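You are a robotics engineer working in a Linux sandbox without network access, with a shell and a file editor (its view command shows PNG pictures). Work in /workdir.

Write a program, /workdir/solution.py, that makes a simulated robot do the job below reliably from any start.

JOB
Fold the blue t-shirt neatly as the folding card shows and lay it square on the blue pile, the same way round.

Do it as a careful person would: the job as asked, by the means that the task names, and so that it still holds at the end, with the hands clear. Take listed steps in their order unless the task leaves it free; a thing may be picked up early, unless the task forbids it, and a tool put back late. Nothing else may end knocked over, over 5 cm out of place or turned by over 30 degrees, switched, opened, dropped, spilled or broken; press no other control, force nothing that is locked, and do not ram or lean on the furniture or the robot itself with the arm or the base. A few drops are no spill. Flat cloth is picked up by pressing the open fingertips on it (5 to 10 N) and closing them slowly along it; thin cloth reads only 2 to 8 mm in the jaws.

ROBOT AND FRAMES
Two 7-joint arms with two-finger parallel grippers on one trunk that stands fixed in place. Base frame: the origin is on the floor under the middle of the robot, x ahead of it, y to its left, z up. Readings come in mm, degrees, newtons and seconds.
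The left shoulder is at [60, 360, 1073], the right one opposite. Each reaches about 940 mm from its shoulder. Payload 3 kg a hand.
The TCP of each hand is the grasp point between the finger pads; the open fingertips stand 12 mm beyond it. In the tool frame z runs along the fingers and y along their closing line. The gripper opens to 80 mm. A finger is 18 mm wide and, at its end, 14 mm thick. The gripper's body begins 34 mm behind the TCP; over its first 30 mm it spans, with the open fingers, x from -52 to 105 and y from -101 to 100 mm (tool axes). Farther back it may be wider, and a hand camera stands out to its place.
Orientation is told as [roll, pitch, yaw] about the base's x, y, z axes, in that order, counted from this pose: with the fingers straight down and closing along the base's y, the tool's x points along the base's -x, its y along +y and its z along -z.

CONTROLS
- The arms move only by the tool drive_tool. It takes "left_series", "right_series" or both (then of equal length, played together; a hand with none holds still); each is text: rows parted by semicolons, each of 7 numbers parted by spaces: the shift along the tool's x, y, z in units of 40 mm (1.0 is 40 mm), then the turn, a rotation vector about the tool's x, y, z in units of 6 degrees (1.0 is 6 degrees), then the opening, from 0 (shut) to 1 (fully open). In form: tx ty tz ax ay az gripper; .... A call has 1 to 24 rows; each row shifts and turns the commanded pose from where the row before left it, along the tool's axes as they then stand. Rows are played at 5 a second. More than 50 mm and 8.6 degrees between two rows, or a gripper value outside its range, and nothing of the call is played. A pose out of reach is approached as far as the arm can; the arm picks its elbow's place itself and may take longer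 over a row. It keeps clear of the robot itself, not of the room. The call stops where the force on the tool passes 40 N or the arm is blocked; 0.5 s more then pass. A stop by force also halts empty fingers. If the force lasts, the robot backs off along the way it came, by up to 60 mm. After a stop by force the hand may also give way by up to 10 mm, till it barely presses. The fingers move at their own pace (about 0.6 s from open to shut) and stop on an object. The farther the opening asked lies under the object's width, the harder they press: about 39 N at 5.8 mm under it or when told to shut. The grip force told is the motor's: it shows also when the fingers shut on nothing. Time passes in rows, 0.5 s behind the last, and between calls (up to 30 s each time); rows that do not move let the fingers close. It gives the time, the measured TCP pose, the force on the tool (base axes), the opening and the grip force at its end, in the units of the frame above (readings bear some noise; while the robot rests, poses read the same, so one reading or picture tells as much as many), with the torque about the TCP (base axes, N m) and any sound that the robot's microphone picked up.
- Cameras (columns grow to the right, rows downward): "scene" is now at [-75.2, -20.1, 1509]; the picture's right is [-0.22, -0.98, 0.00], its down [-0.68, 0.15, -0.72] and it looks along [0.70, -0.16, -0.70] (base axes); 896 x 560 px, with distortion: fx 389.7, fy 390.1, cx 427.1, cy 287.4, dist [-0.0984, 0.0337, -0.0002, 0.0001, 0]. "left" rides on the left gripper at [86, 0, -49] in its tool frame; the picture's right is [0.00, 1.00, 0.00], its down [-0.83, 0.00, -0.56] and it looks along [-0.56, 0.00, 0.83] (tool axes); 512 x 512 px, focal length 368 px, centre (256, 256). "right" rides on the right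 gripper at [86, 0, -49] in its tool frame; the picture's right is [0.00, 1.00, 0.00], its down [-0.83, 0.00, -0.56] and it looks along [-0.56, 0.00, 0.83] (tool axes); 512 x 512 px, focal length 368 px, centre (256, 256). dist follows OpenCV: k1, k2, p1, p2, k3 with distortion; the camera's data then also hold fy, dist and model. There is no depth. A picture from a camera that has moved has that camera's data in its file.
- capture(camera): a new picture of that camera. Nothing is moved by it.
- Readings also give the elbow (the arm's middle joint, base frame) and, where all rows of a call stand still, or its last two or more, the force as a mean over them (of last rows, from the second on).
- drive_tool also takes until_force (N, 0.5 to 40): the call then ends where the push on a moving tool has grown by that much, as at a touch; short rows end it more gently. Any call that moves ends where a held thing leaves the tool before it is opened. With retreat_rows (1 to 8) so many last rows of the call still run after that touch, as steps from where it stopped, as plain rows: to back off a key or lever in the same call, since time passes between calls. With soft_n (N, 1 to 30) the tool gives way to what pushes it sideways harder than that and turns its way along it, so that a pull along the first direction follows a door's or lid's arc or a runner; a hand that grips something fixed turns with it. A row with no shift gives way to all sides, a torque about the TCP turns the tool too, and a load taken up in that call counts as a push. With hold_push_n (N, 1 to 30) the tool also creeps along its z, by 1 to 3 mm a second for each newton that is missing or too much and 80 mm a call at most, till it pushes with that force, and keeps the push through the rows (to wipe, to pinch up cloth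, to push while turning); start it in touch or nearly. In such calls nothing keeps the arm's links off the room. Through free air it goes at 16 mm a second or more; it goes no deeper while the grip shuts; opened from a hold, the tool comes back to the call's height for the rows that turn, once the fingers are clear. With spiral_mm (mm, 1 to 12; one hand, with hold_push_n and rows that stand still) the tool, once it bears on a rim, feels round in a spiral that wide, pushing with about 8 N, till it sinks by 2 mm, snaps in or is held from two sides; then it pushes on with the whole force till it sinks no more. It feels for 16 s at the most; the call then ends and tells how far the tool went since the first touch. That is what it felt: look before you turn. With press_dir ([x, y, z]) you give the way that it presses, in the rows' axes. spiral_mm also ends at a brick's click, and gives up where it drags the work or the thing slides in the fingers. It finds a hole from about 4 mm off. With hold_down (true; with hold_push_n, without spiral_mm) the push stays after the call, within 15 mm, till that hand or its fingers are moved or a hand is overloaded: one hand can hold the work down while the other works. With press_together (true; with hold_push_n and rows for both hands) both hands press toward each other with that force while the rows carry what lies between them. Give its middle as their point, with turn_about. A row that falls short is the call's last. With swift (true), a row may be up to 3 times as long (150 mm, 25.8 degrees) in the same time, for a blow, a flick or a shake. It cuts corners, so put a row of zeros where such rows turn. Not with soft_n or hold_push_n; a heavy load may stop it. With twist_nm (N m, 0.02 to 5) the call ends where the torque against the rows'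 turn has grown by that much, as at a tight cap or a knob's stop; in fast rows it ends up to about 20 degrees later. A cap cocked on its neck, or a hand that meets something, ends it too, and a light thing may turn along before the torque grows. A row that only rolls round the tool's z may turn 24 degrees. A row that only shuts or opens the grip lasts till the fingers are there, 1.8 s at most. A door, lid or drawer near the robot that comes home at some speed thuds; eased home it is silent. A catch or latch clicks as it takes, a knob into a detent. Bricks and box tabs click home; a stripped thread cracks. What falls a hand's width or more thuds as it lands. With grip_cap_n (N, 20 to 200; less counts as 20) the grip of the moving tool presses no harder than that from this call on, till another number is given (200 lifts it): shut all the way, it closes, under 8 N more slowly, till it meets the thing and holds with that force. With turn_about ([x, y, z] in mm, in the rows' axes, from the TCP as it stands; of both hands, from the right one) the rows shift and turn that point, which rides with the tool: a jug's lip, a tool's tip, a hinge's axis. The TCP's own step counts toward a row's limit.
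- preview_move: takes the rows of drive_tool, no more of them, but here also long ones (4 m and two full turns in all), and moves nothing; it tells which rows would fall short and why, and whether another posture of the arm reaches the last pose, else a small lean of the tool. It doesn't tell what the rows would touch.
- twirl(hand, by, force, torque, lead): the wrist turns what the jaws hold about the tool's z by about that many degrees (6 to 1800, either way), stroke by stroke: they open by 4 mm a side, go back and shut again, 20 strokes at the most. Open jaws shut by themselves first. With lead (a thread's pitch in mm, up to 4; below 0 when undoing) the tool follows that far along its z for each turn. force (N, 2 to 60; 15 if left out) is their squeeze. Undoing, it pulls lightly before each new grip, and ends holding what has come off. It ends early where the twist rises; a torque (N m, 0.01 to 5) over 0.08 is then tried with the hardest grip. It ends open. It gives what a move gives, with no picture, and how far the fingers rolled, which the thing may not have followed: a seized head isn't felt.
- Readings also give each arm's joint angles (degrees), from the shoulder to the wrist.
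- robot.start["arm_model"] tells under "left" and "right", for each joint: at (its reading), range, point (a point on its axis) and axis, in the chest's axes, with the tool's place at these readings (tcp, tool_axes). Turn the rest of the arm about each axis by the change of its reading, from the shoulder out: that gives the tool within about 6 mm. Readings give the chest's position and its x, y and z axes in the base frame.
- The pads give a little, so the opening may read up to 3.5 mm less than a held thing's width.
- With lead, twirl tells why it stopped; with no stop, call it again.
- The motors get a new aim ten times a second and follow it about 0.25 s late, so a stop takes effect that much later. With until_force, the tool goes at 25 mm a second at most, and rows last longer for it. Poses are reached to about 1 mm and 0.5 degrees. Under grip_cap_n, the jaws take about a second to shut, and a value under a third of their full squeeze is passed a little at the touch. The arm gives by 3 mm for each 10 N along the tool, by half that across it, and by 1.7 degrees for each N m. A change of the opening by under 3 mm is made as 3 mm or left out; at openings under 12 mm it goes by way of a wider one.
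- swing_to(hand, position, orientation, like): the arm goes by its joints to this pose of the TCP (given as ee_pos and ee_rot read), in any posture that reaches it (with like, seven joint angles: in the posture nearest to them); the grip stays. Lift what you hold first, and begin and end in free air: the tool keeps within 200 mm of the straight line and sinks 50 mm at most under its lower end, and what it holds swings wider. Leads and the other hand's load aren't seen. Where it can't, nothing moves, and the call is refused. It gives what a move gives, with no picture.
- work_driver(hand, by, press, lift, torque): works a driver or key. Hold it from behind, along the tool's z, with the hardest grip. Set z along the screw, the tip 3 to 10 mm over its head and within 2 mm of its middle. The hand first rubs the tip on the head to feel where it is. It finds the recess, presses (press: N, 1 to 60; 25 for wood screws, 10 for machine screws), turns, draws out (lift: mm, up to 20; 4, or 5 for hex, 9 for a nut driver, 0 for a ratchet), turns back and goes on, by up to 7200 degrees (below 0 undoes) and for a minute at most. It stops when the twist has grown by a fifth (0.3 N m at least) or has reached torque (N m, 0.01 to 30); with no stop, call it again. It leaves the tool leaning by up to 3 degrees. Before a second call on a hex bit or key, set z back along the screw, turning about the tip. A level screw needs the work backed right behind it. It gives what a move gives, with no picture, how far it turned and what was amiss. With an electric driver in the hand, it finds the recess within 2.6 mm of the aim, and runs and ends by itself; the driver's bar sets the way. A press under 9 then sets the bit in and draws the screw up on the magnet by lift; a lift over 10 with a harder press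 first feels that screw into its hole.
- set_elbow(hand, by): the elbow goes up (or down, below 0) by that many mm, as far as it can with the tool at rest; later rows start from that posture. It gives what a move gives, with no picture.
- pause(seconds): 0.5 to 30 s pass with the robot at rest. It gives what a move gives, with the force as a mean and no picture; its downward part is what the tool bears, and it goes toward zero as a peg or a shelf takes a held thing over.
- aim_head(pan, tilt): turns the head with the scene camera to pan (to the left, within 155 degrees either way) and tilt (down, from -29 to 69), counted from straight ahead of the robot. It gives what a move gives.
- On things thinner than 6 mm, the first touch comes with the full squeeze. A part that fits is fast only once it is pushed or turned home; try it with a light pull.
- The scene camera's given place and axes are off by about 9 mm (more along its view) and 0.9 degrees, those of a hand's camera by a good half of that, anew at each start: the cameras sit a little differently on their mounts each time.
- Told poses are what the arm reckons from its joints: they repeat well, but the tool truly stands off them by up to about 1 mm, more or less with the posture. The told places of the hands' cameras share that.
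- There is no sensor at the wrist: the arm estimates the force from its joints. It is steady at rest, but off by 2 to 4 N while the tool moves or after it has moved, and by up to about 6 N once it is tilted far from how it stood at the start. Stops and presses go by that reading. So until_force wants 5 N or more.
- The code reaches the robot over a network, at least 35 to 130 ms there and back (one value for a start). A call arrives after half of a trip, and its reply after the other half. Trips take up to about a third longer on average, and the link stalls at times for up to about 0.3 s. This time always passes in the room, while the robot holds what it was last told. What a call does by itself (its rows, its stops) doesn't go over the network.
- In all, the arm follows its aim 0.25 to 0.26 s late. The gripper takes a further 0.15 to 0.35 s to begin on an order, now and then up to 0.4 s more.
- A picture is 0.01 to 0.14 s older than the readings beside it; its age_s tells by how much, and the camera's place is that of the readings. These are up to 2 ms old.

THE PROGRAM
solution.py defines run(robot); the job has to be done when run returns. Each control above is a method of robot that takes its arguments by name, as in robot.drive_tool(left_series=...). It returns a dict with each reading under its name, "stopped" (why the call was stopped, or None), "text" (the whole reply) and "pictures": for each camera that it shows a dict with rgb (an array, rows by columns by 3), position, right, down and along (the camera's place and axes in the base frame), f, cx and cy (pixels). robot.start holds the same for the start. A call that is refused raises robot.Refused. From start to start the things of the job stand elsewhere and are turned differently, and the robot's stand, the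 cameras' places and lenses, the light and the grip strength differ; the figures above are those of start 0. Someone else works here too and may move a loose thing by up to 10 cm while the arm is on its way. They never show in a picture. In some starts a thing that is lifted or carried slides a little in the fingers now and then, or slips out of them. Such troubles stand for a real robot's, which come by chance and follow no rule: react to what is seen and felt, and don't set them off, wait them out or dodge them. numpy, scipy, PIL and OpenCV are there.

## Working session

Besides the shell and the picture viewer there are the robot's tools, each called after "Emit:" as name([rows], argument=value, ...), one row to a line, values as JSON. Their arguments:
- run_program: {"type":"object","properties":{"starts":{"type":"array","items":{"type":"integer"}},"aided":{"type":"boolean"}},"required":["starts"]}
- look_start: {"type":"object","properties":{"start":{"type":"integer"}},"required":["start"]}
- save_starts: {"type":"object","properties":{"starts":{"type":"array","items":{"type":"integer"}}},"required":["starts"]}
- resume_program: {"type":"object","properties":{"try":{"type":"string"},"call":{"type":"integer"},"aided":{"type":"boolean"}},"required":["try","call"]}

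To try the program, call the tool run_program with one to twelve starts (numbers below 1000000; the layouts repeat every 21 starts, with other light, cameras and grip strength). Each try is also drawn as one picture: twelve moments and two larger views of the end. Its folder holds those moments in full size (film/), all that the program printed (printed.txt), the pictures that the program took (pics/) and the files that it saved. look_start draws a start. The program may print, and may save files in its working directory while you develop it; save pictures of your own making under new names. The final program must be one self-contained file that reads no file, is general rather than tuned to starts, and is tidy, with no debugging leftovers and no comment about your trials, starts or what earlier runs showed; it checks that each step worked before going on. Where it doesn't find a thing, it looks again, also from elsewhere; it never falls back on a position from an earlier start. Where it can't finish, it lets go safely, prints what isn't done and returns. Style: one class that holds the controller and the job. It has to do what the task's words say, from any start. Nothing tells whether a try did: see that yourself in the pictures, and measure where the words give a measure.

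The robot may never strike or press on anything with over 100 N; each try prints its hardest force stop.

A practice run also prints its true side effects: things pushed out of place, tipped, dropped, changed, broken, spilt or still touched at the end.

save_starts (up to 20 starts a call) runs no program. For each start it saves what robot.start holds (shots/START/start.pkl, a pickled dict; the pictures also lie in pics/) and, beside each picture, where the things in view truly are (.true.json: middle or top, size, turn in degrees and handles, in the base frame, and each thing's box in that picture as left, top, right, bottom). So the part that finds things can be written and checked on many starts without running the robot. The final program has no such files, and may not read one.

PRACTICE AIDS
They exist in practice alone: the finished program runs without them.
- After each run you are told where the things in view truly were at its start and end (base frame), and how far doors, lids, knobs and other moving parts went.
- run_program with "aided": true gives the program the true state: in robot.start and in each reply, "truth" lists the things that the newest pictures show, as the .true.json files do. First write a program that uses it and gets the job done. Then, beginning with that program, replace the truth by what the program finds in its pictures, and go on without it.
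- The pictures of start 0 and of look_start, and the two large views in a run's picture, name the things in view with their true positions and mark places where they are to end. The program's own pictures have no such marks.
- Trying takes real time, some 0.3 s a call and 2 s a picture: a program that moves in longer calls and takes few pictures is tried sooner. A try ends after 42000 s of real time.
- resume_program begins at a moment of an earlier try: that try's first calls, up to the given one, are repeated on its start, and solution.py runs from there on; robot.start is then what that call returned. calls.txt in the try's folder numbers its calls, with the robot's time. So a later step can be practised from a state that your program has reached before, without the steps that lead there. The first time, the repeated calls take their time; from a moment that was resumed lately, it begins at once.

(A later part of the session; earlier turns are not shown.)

```bash
cd /workdir; wc -l dev/final.py dev/sol.py solution.py; ls runs | tail -20
```

```text
   944 dev/final.py
   923 dev/sol.py
  1011 solution.py
  2878 total
037_start107
037_start96
037_start97
037_start98
037_start99
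038_start100
039_start100
040_start100
041_start108
041_start109
041_start110
041_start111
041_start112
041_start113
041_start114
041_start115
041_start116
041_start117
041_start118
041_start119
```

```bash
cd /workdir; sed -n 1,480p dev/final.py
```

```text
"""Fold the blue t-shirt as the card shows and lay it square on the blue pile.

Base frame, millimetres and degrees; azimuths count from straight ahead toward
the left. Only a strip along the table's front edge is within reach of both
hands, so the shirt is worked on lying along that edge, hem to the left and
collar to the right, and the pile is slid over to receive it and then slid back.

A pose is (position, tool axes), a waypoint is (position, tool axes, opening),
and a box is (middle, azimuth, length, width).
"""
from contextlib import suppress

import cv2
import numpy as np
from scipy.interpolate import CubicHermiteSpline
from scipy.optimize import least_squares
from scipy.spatial.transform import Rotation

HANDS = ("left", "right")
SIDE = {"left": 1, "right": -1}
UP = np.array([0.0, 0.0, 1.0])

# The robot
FINGERS_DOWN = np.diag([-1.0, 1.0, -1.0])
FINGERTIP = 12.0
HALF_FINGER = 9.0
HALF_OPENING = 40.0
CAMERA_IN_TOOL = np.array([86.0, 0.0, -49.0])
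CAMERA_AXIS = np.array([-0.5617, 0.0, 0.8274])
SHOULDER = np.array([60.0, 360.0, 1073.0])
WRIST_BACK, WRIST_ASIDE, WRIST_REACH = 207.0, 88.0, 708.0
ELBOW_UP = [0, 20, 0, 90, 0, 80, 0]

# The work
USUAL_TABLE = 740.0     # only where to begin feeling for the top
HEM_TO_CUFF = 545.0     # the side of the shirt, held straight
COLLAR_TO_FOLD = 368.0  # length of the folded shirt
WIDE_PINCH = 0.8        # an opening that gathers all layers
LEAST_SPAN = 152.0      # between two hands in line with the robot
TWIST = 10.0            # inward turn of each hand, against a hanging shirt's splaying
SLIDE_FORCE = 14.0      # newtons on the pile's top


class ShirtFolder:
    """The controller and the job. A step that does not work out raises RuntimeError."""

    def __init__(self, robot):
        self.robot = robot
        self.state = dict(robot.start)
        self.aim = {h: self.measured(h) for h in HANDS}
        self.opening = {h: 1.0 for h in HANDS}
        self.mount = {h: np.zeros(6) for h in HANDS}
        self.table = USUAL_TABLE
        self.edge = None       # x of the table's front edge
        self.overview = None   # the head's picture
        self.heap = None       # outline of the crumpled shirt
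        self.pile = None       # box of the pile as it stands
        self.home = None       # box of the pile before it is slid
        self.pile_face = None  # z of the pile's top as seen
        self.pile_top = None   # z of the bare pile's top as felt
        self.grasp = None      # each hand's place and axes on a fold that both hold

    def work(self):
        steps = (("find the shirt and the pile", self.get_ready),
                 ("spread the shirt face down and fold one side in", self.spread_and_fold),
                 ("fold the other side in", self.fold_far_side),
                 ("bring the hem to the collar", self.fold_hem),
                 ("bring the pile within reach", self.fetch_pile),
                 ("lay the shirt square on the pile", self.lay_on_pile))
        laid = all(self.attempt(step, ", ".join(name for name, _ in steps[index:]))
                   for index, (_, step) in enumerate(steps))
        if self.home is not None and self.attempt(self.return_pile, "put the pile back in its place") and laid:
            self.attempt(self.finish, "leave the shirt smooth on the pile")

    def attempt(self, step, undone, again=True):
        """Do a step, once more if it broke off with the shirt in hand; else let go and tell what is left undone."""
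        try:
            step()
            return True
        except (RuntimeError, ValueError, IndexError, cv2.error, self.robot.Refused) as trouble:
            in_hand = 0 in self.opening.values()
            self.withdraw()
            if in_hand and again:
                return self.attempt(step, undone, again=False)
            print(f"Not done: {undone} ({trouble}).")
            return False

    # ------------------------------------------------------------ geometry

    @staticmethod
    def heading(azimuth):
        a = np.radians(azimuth)
        return np.array([np.cos(a), np.sin(a), 0.0])

    @staticmethod
    def azimuth(v):
        return float(np.degrees(np.arctan2(v[1], v[0])))

    def frame(self, azimuth):
        """Rows: the level direction of that azimuth, and the one to its left."""
        return np.array([self.heading(azimuth)[:2], self.heading(azimuth + 90)[:2]])

    def attitude(self, yaw, lean=0.0, toward=0.0):
        """Fingers down, turned by yaw, then leant toward an azimuth."""
        tilt = Rotation.from_rotvec(lean * self.heading(toward - 90), degrees=True)
        return (tilt * Rotation.from_euler("z", yaw, degrees=True)).as_matrix() @ FINGERS_DOWN

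    def at(self, xy, height):
        return np.array([xy[0], xy[1], self.table + height])

    @staticmethod
    def overreach(hand, position, axes):
        """By how much the wrist would be too far from the shoulder."""
        arm = position - WRIST_BACK * axes[:, 2] - SHOULDER * [1, SIDE[hand], 1]
        along = arm @ axes[:, 2]
        aside = np.sqrt(arm @ arm - along ** 2) - WRIST_ASIDE
        return np.hypot(along, aside) - WRIST_REACH

    def within_reach(self, hand, position, axes, toward=None, most=80, spare=0.0):
        """The axes, leant no further toward an azimuth (outward if None) than the reach calls for."""
        if toward is None:
            toward = self.azimuth(position - SHOULDER * [1, SIDE[hand], 1])
        degree = Rotation.from_rotvec(self.heading(toward - 90), degrees=True).as_matrix()
        for _ in range(most):
            miss = self.overreach(hand, position, axes)
            if miss <= -spare or self.overreach(hand, position, degree @ axes) > miss:
                break
            axes = degree @ axes
        return axes

    def pose(self, hand, position, yaw, lean, toward=None, spare=5.0):
        """A pose that leans toward an azimuth (outward if None) by that much, or by more if the reach needs it."""
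        if toward is None:
            toward = self.azimuth(position - SHOULDER * [1, SIDE[hand], 1])
        axes = self.attitude(yaw, lean, toward)
        return position, self.within_reach(hand, position, axes, toward, int(80 - lean), spare)

    def level_grip(self, hand, xy, height, yaw, toward, lean=0, roll=0):
        """Fingertips at xy and that height over the table, leant toward an azimuth as far as the reach needs."""
        rolled = Rotation.from_rotvec(roll * self.heading(toward), degrees=True).as_matrix()
        axes = rolled @ self.attitude(yaw, lean, toward)
        axes = self.within_reach(hand, self.at(xy, 20), axes, toward, most=int(21 - lean))
        fingers = axes[:, 2]
        return self.at(xy, height + HALF_FINGER * abs(fingers @ self.heading(toward))) - FINGERTIP * fingers, axes

    # -------------------------------------------------------------- motion

    def measured(self, hand):
        turn = Rotation.from_euler("xyz", self.state[hand + "_ee_rot"], degrees=True)
        return np.array(self.state[hand + "_ee_pos"], float), turn.as_matrix() @ FINGERS_DOWN

    def width(self, hand):
        return self.state[hand + "_grip_width"]

    def caught(self, hand):
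        """How thick the cloth in the jaws would be without the squeeze."""
        return self.width(hand) + self.state[hand + "_grip_force"] / 45

    def miss(self, rows, index):
        """How far the hands stand from a row, a degree counting as two millimetres."""
        def off(now, row):
            twist = np.degrees(Rotation.from_matrix(now[1].T @ row[1]).magnitude())
            return max(np.linalg.norm(now[0] - row[0]), 2 * twist)
        return max(off(self.measured(h), rows[h][index]) for h in rows)

    def send(self, rows, **options):
        """One call through rows of waypoints, counted from where the hands truly are."""
        for hand, waypoints in rows.items():
            position, axes = self.measured(hand)
            text = []
            for to, to_axes, opening in waypoints:
                shift = axes.T @ (to - position)
                turn = Rotation.from_matrix(axes.T @ to_axes).as_rotvec(degrees=True)
                if np.linalg.norm(shift) > 49.5 or np.linalg.norm(turn) > 8.5:
                    options["swift"] = True
                text.append(" ".join(f"{v:.4f}" for v in (*shift / 40, *turn / 6, opening)))
                position, axes = to, to_axes
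            options[hand + "_series"] = "; ".join(text)
            self.aim[hand], self.opening[hand] = (position, axes), opening
        self.state.update(self.robot.drive_tool(**options))

    def play(self, rows, **options):
        """Drive through the rows, going on behind one that falls a little short.

        With options the hands may end elsewhere, as at a touch; they then stay there.
        """
        count, first = len(next(iter(rows.values()))), 0
        while first < count:
            last = min(first + 24, count)
            self.send({h: r[first:last] for h, r in rows.items()}, **options)
            if options and (self.state["stopped"] or last == count):
                self.aim.update({h: self.measured(h) for h in rows})
                return
            if self.miss(rows, last - 1) > 12:
                last = 1 + min(range(first, last), key=lambda i: self.miss(rows, i))
                if self.state["stopped"] or self.miss(rows, last - 1) > 45:
                    self.aim.update({h: self.measured(h) for h in rows})
                    raise RuntimeError(f"a move was cut short: {self.state['stopped'] or 'out of reach'}")
            first = last

    def leg(self, start, goal, step, turn):
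        """Rows, none longer than step and turn, that take the hands straight from one waypoint to the next."""
        for count in range(1, 200):
            rows, fine = {}, True
            for h, (position, axes, opening) in goal.items():
                spin = Rotation.from_matrix(start[h][1].T @ axes).as_rotvec()
                rows[h] = []
                last = start[h]
                for t in np.arange(1, count + 1) / count:
                    p = start[h][0] + (position - start[h][0]) * t
                    a = self.within_reach(h, p, start[h][1] @ Rotation.from_rotvec(spin * t).as_matrix(), spare=-8)
                    fine &= np.linalg.norm(p - last[0]) <= step
                    fine &= np.degrees(Rotation.from_matrix(last[1].T @ a).magnitude()) <= turn
                    last = p, a, opening
                    rows[h].append(last)
            if fine:
                return rows
        raise RuntimeError("a move could not be planned")

    def move(self, step=120.0, turn=22.0, **ways):
        """Take the hands together through their waypoints; what a waypoint leaves out stays as it is."""
        options = {k: ways.pop(k) for k in list(ways) if k not in HANDS}
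        ways = {h: w if isinstance(w, list) else [w] for h, w in ways.items()}
        rows = {h: [(*self.aim[h], self.opening[h])] for h in ways}
        for i in range(max(map(len, ways.values()))):
            now = {h: rows[h][-1] for h in ways}
            points = {h: (*way[min(i, len(way) - 1)], None, None, None) for h, way in ways.items()}
            goal = {h: [old if new is None else np.asarray(new, float) for old, new in zip(now[h], points[h])]
                    for h in ways}
            for h, more in self.leg(now, goal, step, turn).items():
                rows[h] += more
        self.play({h: r[1:] for h, r in rows.items()}, **options)

    def carry(self, poses, **pace):
        """Carry the shirt through poses of both hands, and check that they still hold it."""
        self.move(**{h: [pose[h] for pose in poses] for h in HANDS}, **pace)
        if min(self.width(h) for h in HANDS) <= 1.0:
            raise RuntimeError("the shirt slipped out of the fingers")

    def relax(self, hand):
        """Bring an elbow that has wandered aside back up."""
        if abs(self.state[hand + "_joint angles"][2]) > 24:
            with suppress(self.robot.Refused):
                self.state.update(self.robot.swing_to(hand=hand, position=list(self.state[hand + "_ee_pos"]),
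                                                      orientation=list(self.state[hand + "_ee_rot"]), like=ELBOW_UP))
                self.aim[hand] = self.measured(hand)

    def pinch(self, grips, opening, least, force=6, rows=1, step=120):
        """Press the open fingertips on the cloth and close them along it; open again if too little is caught."""
        self.move(step=step, **{h: [(p + 40 * UP, axes, opening), (p + 8 * UP,), (p,)]
                                for h, (p, axes) in grips.items()})
        self.play({h: [(*self.aim[h], opening)] * 2 for h in grips}, hold_push_n=force)
        closing = np.linspace(opening, 0, rows + 1)[1:]
        self.play({h: [(*self.aim[h], gap) for gap in closing] for h in grips}, hold_push_n=force)
        if self.state["stopped"] or any(self.width(h) > 14 for h in grips):
            self.play({h: [(*self.aim[h], 0)] for h in grips}, hold_push_n=force)
        self.play({h: [(self.aim[h][0] + 5 * UP, self.aim[h][1], 0)] * 2 for h in grips}, grip_cap_n=20)
        if all(least < self.caught(h) < 15 for h in grips):
            return True
        self.play({h: [(*self.aim[h], opening)] for h in grips}, grip_cap_n=200)
        self.move(step=45, **{h: (self.aim[h][0] + 36 * UP,) for h in grips})
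        return False

    def let_go(self, opening, outward=0.0, sweep=0.0):
        """Open, stroke the edge that stood in the jaws flat toward an azimuth, and rise."""
        self.play({h: [(*self.aim[h], opening)] for h in HANDS}, grip_cap_n=200)
        way = [share * sweep * self.heading(outward) + rise * UP
               for share, rise in ((0.5, 0), (1, 2), (1.3, 24), (1.3, 70), (1.3, 115))]
        self.move(step=49, **{h: [(self.aim[h][0] + shift,) for shift in way] for h in HANDS})

    def park(self):
        self.move(**{h: ((400, 620 * SIDE[h], 1100), self.attitude(0), 1.0) for h in HANDS})

    def part_hands(self):
        self.move(step=80, left=(self.aim["left"][0] + (-20, 160, 90),), right=(self.aim["right"][0] + (0, -160, 90),))
        self.move(left=((500, 450, 1100), self.attitude(-80)),
                  right=(self.aim["right"][0] + (60, -120, 60), self.attitude(45)))
        self.relax("right")

    def clear_pile(self):
        self.move(left=((500, 450, 1100), self.attitude(-80)),
                  right=(self.at(self.pile[0] - (30, 100), 300), self.attitude(90)))
        self.relax("right")

    def withdraw(self):
        """Set down what the hands hold, open them and raise them clear."""
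        self.aim = {h: self.measured(h) for h in HANDS}
        held = {h: self.aim[h][0] for h in HANDS if self.opening[h] == 0}
        with suppress(RuntimeError, self.robot.Refused):
            if held:
                x, _, z = np.min(list(held.values()), axis=0)
                shift = np.array([np.clip(x, self.edge + 60, self.edge + 200) - x, 0, 0])
                drop = max(z - self.table - 70, 0) * UP
                self.move(step=45, turn=8, until_force=15,
                          **{h: [(p + shift,), (p + shift - drop,)] for h, p in held.items()})
        with suppress(RuntimeError, self.robot.Refused):
            self.play({h: [(*self.aim[h], max(self.opening[h], 0.65))] for h in HANDS}, grip_cap_n=200)
            self.move(step=45, **{h: (self.at(p, max(p[2] - self.table, 200)),) for h, (p, _) in self.aim.items()})
            if held:
                self.part_hands()

    # -------------------------------------------------------------- vision

    @staticmethod
    def shifted(picture, mount):
        """The picture with its camera moved and turned in its own axes."""
        axes = np.array([picture["right"], picture["down"], picture["along"]], float)
        right, down, along = Rotation.from_rotvec(mount[3:], degrees=True).as_matrix() @ axes
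        return {**picture, "position": picture["position"] + mount[:3] @ axes,
                "right": right, "down": down, "along": along}

    @staticmethod
    def project(picture, points):
        d = np.asarray(points, float) - picture["position"]
        depth = np.maximum(d @ picture["along"], 1e-3)
        x = np.clip(d @ picture["right"] / depth, -2, 2)
        y = np.clip(d @ picture["down"] / depth, -2, 2)
        k1, k2, p1, p2, k3 = picture.get("dist", np.zeros(5))
        r2 = x * x + y * y
        radial = 1 + r2 * (k1 + r2 * (k2 + r2 * k3))
        u = x * radial + 2 * p1 * x * y + p2 * (r2 + 2 * x * x)
        v = y * radial + 2 * p2 * x * y + p1 * (r2 + 2 * y * y)
        return np.stack([picture["cx"] + picture["f"] * u,
                         picture["cy"] + picture.get("fy", picture["f"]) * v], -1).astype(np.float32)

    def look(self, camera):
        """A new picture, with its mount corrected and the part that fingers hide marked."""
        picture = self.robot.capture(camera=camera)["pictures"][camera]
        picture = self.shifted(picture, self.mount.get(camera, np.zeros(6)))
        free = np.ones(picture["rgb"].shape[:2], np.uint8)
        if camera in HANDS:
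            position, axes = self.measured(camera)
            gap = self.width(camera) / 2
            for sign in (1, -1):
                finger = [(x, sign * y, z) for x in (-14, 13) for y in (gap - 5, gap + 30) for z in (-30, 14)]
                corners = self.project(picture, position + np.array(finger) @ axes.T)
                cv2.fillConvexPoly(free, cv2.convexHull(corners.astype(np.int32)), 0)
        picture["free"] = free
        return picture

    def camera_pose(self, hand, target, distance, axes):
        """The tool pose whose camera looks at the target from that distance."""
        for _ in range(30):
            position = target - axes @ (distance * CAMERA_AXIS + CAMERA_IN_TOOL)
            axes = self.within_reach(hand, position, axes, most=2, spare=10)
        return position, axes

    @staticmethod
    def blue(picture):
        """Above 0 where the picture shows blue cloth, whatever the colour cast."""
        colour = cv2.GaussianBlur(picture["rgb"].astype(np.float32), (0, 0), 0.8)
        tone = (colour[..., 2] - colour[..., 0]) / (colour[..., 2] + colour[..., 0] + 25)
        light = picture["rgb"].sum(2, dtype=np.float32)
        ground = np.percentile(tone[light > np.percentile(light, 70)], 15)
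        rich = tone[(tone > ground + 0.15) & (light > 100)]
        return tone - ground - (0.45 * (np.median(rich) - ground) if len(rich) > 300 else 0.2)

    @staticmethod
    def brightness(picture):
        return np.log(picture["rgb"].sum(2, dtype=np.float32) + 30)

    @staticmethod
    def grid(centre, half, cell=1.0):
        """Points of a level plane; rows run along x, columns along y."""
        x = centre[0] + np.arange(-half[0], half[0], cell)
        y = centre[1] + np.arange(-half[1], half[1], cell)
        return np.stack([*np.meshgrid(x, y, indexing="ij"), np.full((len(x), len(y)), centre[2])], -1)

    def outlines(self, pictures, centre, half, cell=1.0, least=15000):
        """Outlines of the blue things in a level plane, largest first, each spot judged from the steepest view."""
        plane = self.grid(centre, half, cell)
        best = np.zeros(plane.shape[:2], np.float32)
        mask = np.zeros(plane.shape[:2], np.uint8)
        for picture in pictures:
            pixels = self.project(picture, plane)
            ray = picture["position"] - plane
            steep = ray[..., 2] / np.linalg.norm(ray, axis=-1)
            steep *= cv2.remap(picture["free"], pixels, None, cv2.INTER_NEAREST)
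            shown = cv2.remap(self.blue(picture), pixels, None, cv2.INTER_LINEAR, borderMode=cv2.BORDER_REPLICATE)
            mask = np.where(steep > best, shown > 0, mask).astype(np.uint8)
            best = np.maximum(best, steep)
        mask = cv2.morphologyEx(mask, cv2.MORPH_OPEN, np.ones((3, 3), np.uint8))
        found = cv2.findContours(mask, cv2.RETR_EXTERNAL, cv2.CHAIN_APPROX_NONE)[0]
        found = sorted(found, key=cv2.contourArea, reverse=True)
        return [plane[c[:, 0, 1], c[:, 0, 0], :2] for c in found if cv2.contourArea(c) * cell ** 2 > least]

    @staticmethod
    def middle(outline):
        m = cv2.moments(outline.astype(np.float32))
        return np.array([m["m10"], m["m01"]]) / m["m00"]

    def farthest(self, outline, azimuth):
        reach = outline @ self.heading(azimuth)[:2]
        return outline[reach > reach.max() - 1.5].mean(0)

    def box(self, outline):
        """The smallest box round an outline, its length running away from the robot."""
        turn = (cv2.minAreaRect(outline.astype(np.float32))[2] + 45) % 90 - 45
        local = outline @ self.frame(turn).T
        return (local.max(0) + local.min(0)) / 2 @ self.frame(turn), turn, *np.ptp(local, axis=0)

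    def squareness(self, outline):
        return cv2.contourArea(outline.astype(np.float32)) / np.prod(self.box(outline)[2:])

    @staticmethod
    def profile(outline, sign, step=5.0):
        """Points along the near (-1) or far (1) side of an outline, from right to left."""
        y = np.arange(outline[:, 1].min() + step, outline[:, 1].max() - step, step)
        return np.array([(sign * (sign * outline[abs(outline[:, 1] - v) <= 3, 0]).max(), v) for v in y])

    @staticmethod
    def line(points):
        """The first coordinate where the second is 0, and the slope, of the line that most points lie on."""
        x, y = np.transpose(points)
        return least_squares(lambda k: k[0] + k[1] * y - x, np.polyfit(y, x, 1)[::-1], loss="cauchy", f_scale=3).x

    def track(self, pictures, centre):
        """Pixels of the same bits of cloth in all pictures, NaN where one is not seen."""
        half, patch, search = 170, 14, 34
        plane = self.grid(centre, (half, half))
        maps = [self.project(p, plane) for p in pictures]
        views = []
        for picture, pixels in zip(pictures, maps):
            grey = cv2.GaussianBlur(cv2.remap(self.brightness(picture), pixels, None, cv2.INTER_LINEAR), (0, 0), 0.9)
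            grey -= cv2.GaussianBlur(grey, (0, 0), 4)
            views.append(grey / np.sqrt(cv2.GaussianBlur(grey * grey, (0, 0), 5) + 1e-5))
        cloth = cv2.remap(self.blue(pictures[0]), maps[0], None, cv2.INTER_LINEAR) > 0
        edge = patch + search
        tracks = []
        for i in range(edge, 2 * half - edge, 8):
            for j in range(edge, 2 * half - edge, 8):
                if not cloth[i - 8:i + 9, j - 8:j + 9].all():
                    continue
                sample = views[0][i - patch:i + patch + 1, j - patch:j + patch + 1]
                seen = [maps[0][i, j]]
                for view, pixels in zip(views[1:], maps[1:]):
                    spot = self.match(view[i - edge:i + edge + 1, j - edge:j + edge + 1], sample)
                    if spot is None:
                        seen.append((np.nan, np.nan))
                    else:
                        (a, b), (da, db) = np.divmod(spot + (i - search, j - search), 1)
                        cell = pixels[int(a):int(a) + 2, int(b):int(b) + 2]
                        seen.append(np.einsum("a,b,abk->k", (1 - da, da), (1 - db, db), cell))
                tracks.append(seen)
        tracks = np.array(tracks, float).reshape(-1, len(pictures), 2)
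        return tracks[np.isfinite(tracks[..., 0]).sum(1) >= min(3, len(pictures))]

    @staticmethod
    def match(area, sample):
        """Where the sample lies in the area, if that is beyond doubt."""
        s = cv2.matchTemplate(area, sample, cv2.TM_CCOEFF_NORMED)
        a, b = np.unravel_index(s.argmax(), s.shape)
        if not (0 < a < len(s) - 1 and 0 < b < len(s) - 1) or s[a, b] < 0.45:
            return None
        best = s[a, b]
        da = (s[a + 1, b] - s[a - 1, b]) / (2 * (2 * best - s[a + 1, b] - s[a - 1, b]) + 1e-9)
        db = (s[a, b + 1] - s[a, b - 1]) / (2 * (2 * best - s[a, b + 1] - s[a, b - 1]) + 1e-9)
        s[max(a - 3, 0):a + 4, max(b - 3, 0):b + 4] = 0
        return np.array([a + da, b + db]) if s.max() < 0.8 * best else None

    @staticmethod
    def triangulate(pictures, tracks):
        """The points that the tracks show, and by how many pixels each sight misses its point."""
        seen = np.isfinite(tracks[..., 0])
        origins = np.array([p["position"] for p in pictures])
        rays = np.stack([np.c_[(np.nan_to_num(tracks[:, k]) - (p["cx"], p["cy"])) / p["f"], np.ones(len(tracks))]
                         @ np.array([p["right"], p["down"], p["along"]]) for k, p in enumerate(pictures)], 1)
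        rays /= np.linalg.norm(rays, axis=2, keepdims=True)
        across = (np.eye(3) - rays[..., :, None] * rays[..., None, :]) * seen[..., None, None]
        points = np.linalg.solve(across.sum(1), np.einsum("nkij,kj->ni", across, origins)[..., None])[..., 0]
        sight = points[:, None] - origins
        miss = np.einsum("nkij,nkj->nki", across, sight) / np.linalg.norm(sight, axis=2, keepdims=True)
        return points, miss[seen] * pictures[0]["f"]

    def fit_mount(self, pictures, centre):
        """The shift of a hand camera on its mount that makes its pictures agree."""
        tracks = self.track(pictures, centre)
        if len(tracks) < 20:
            return None
```

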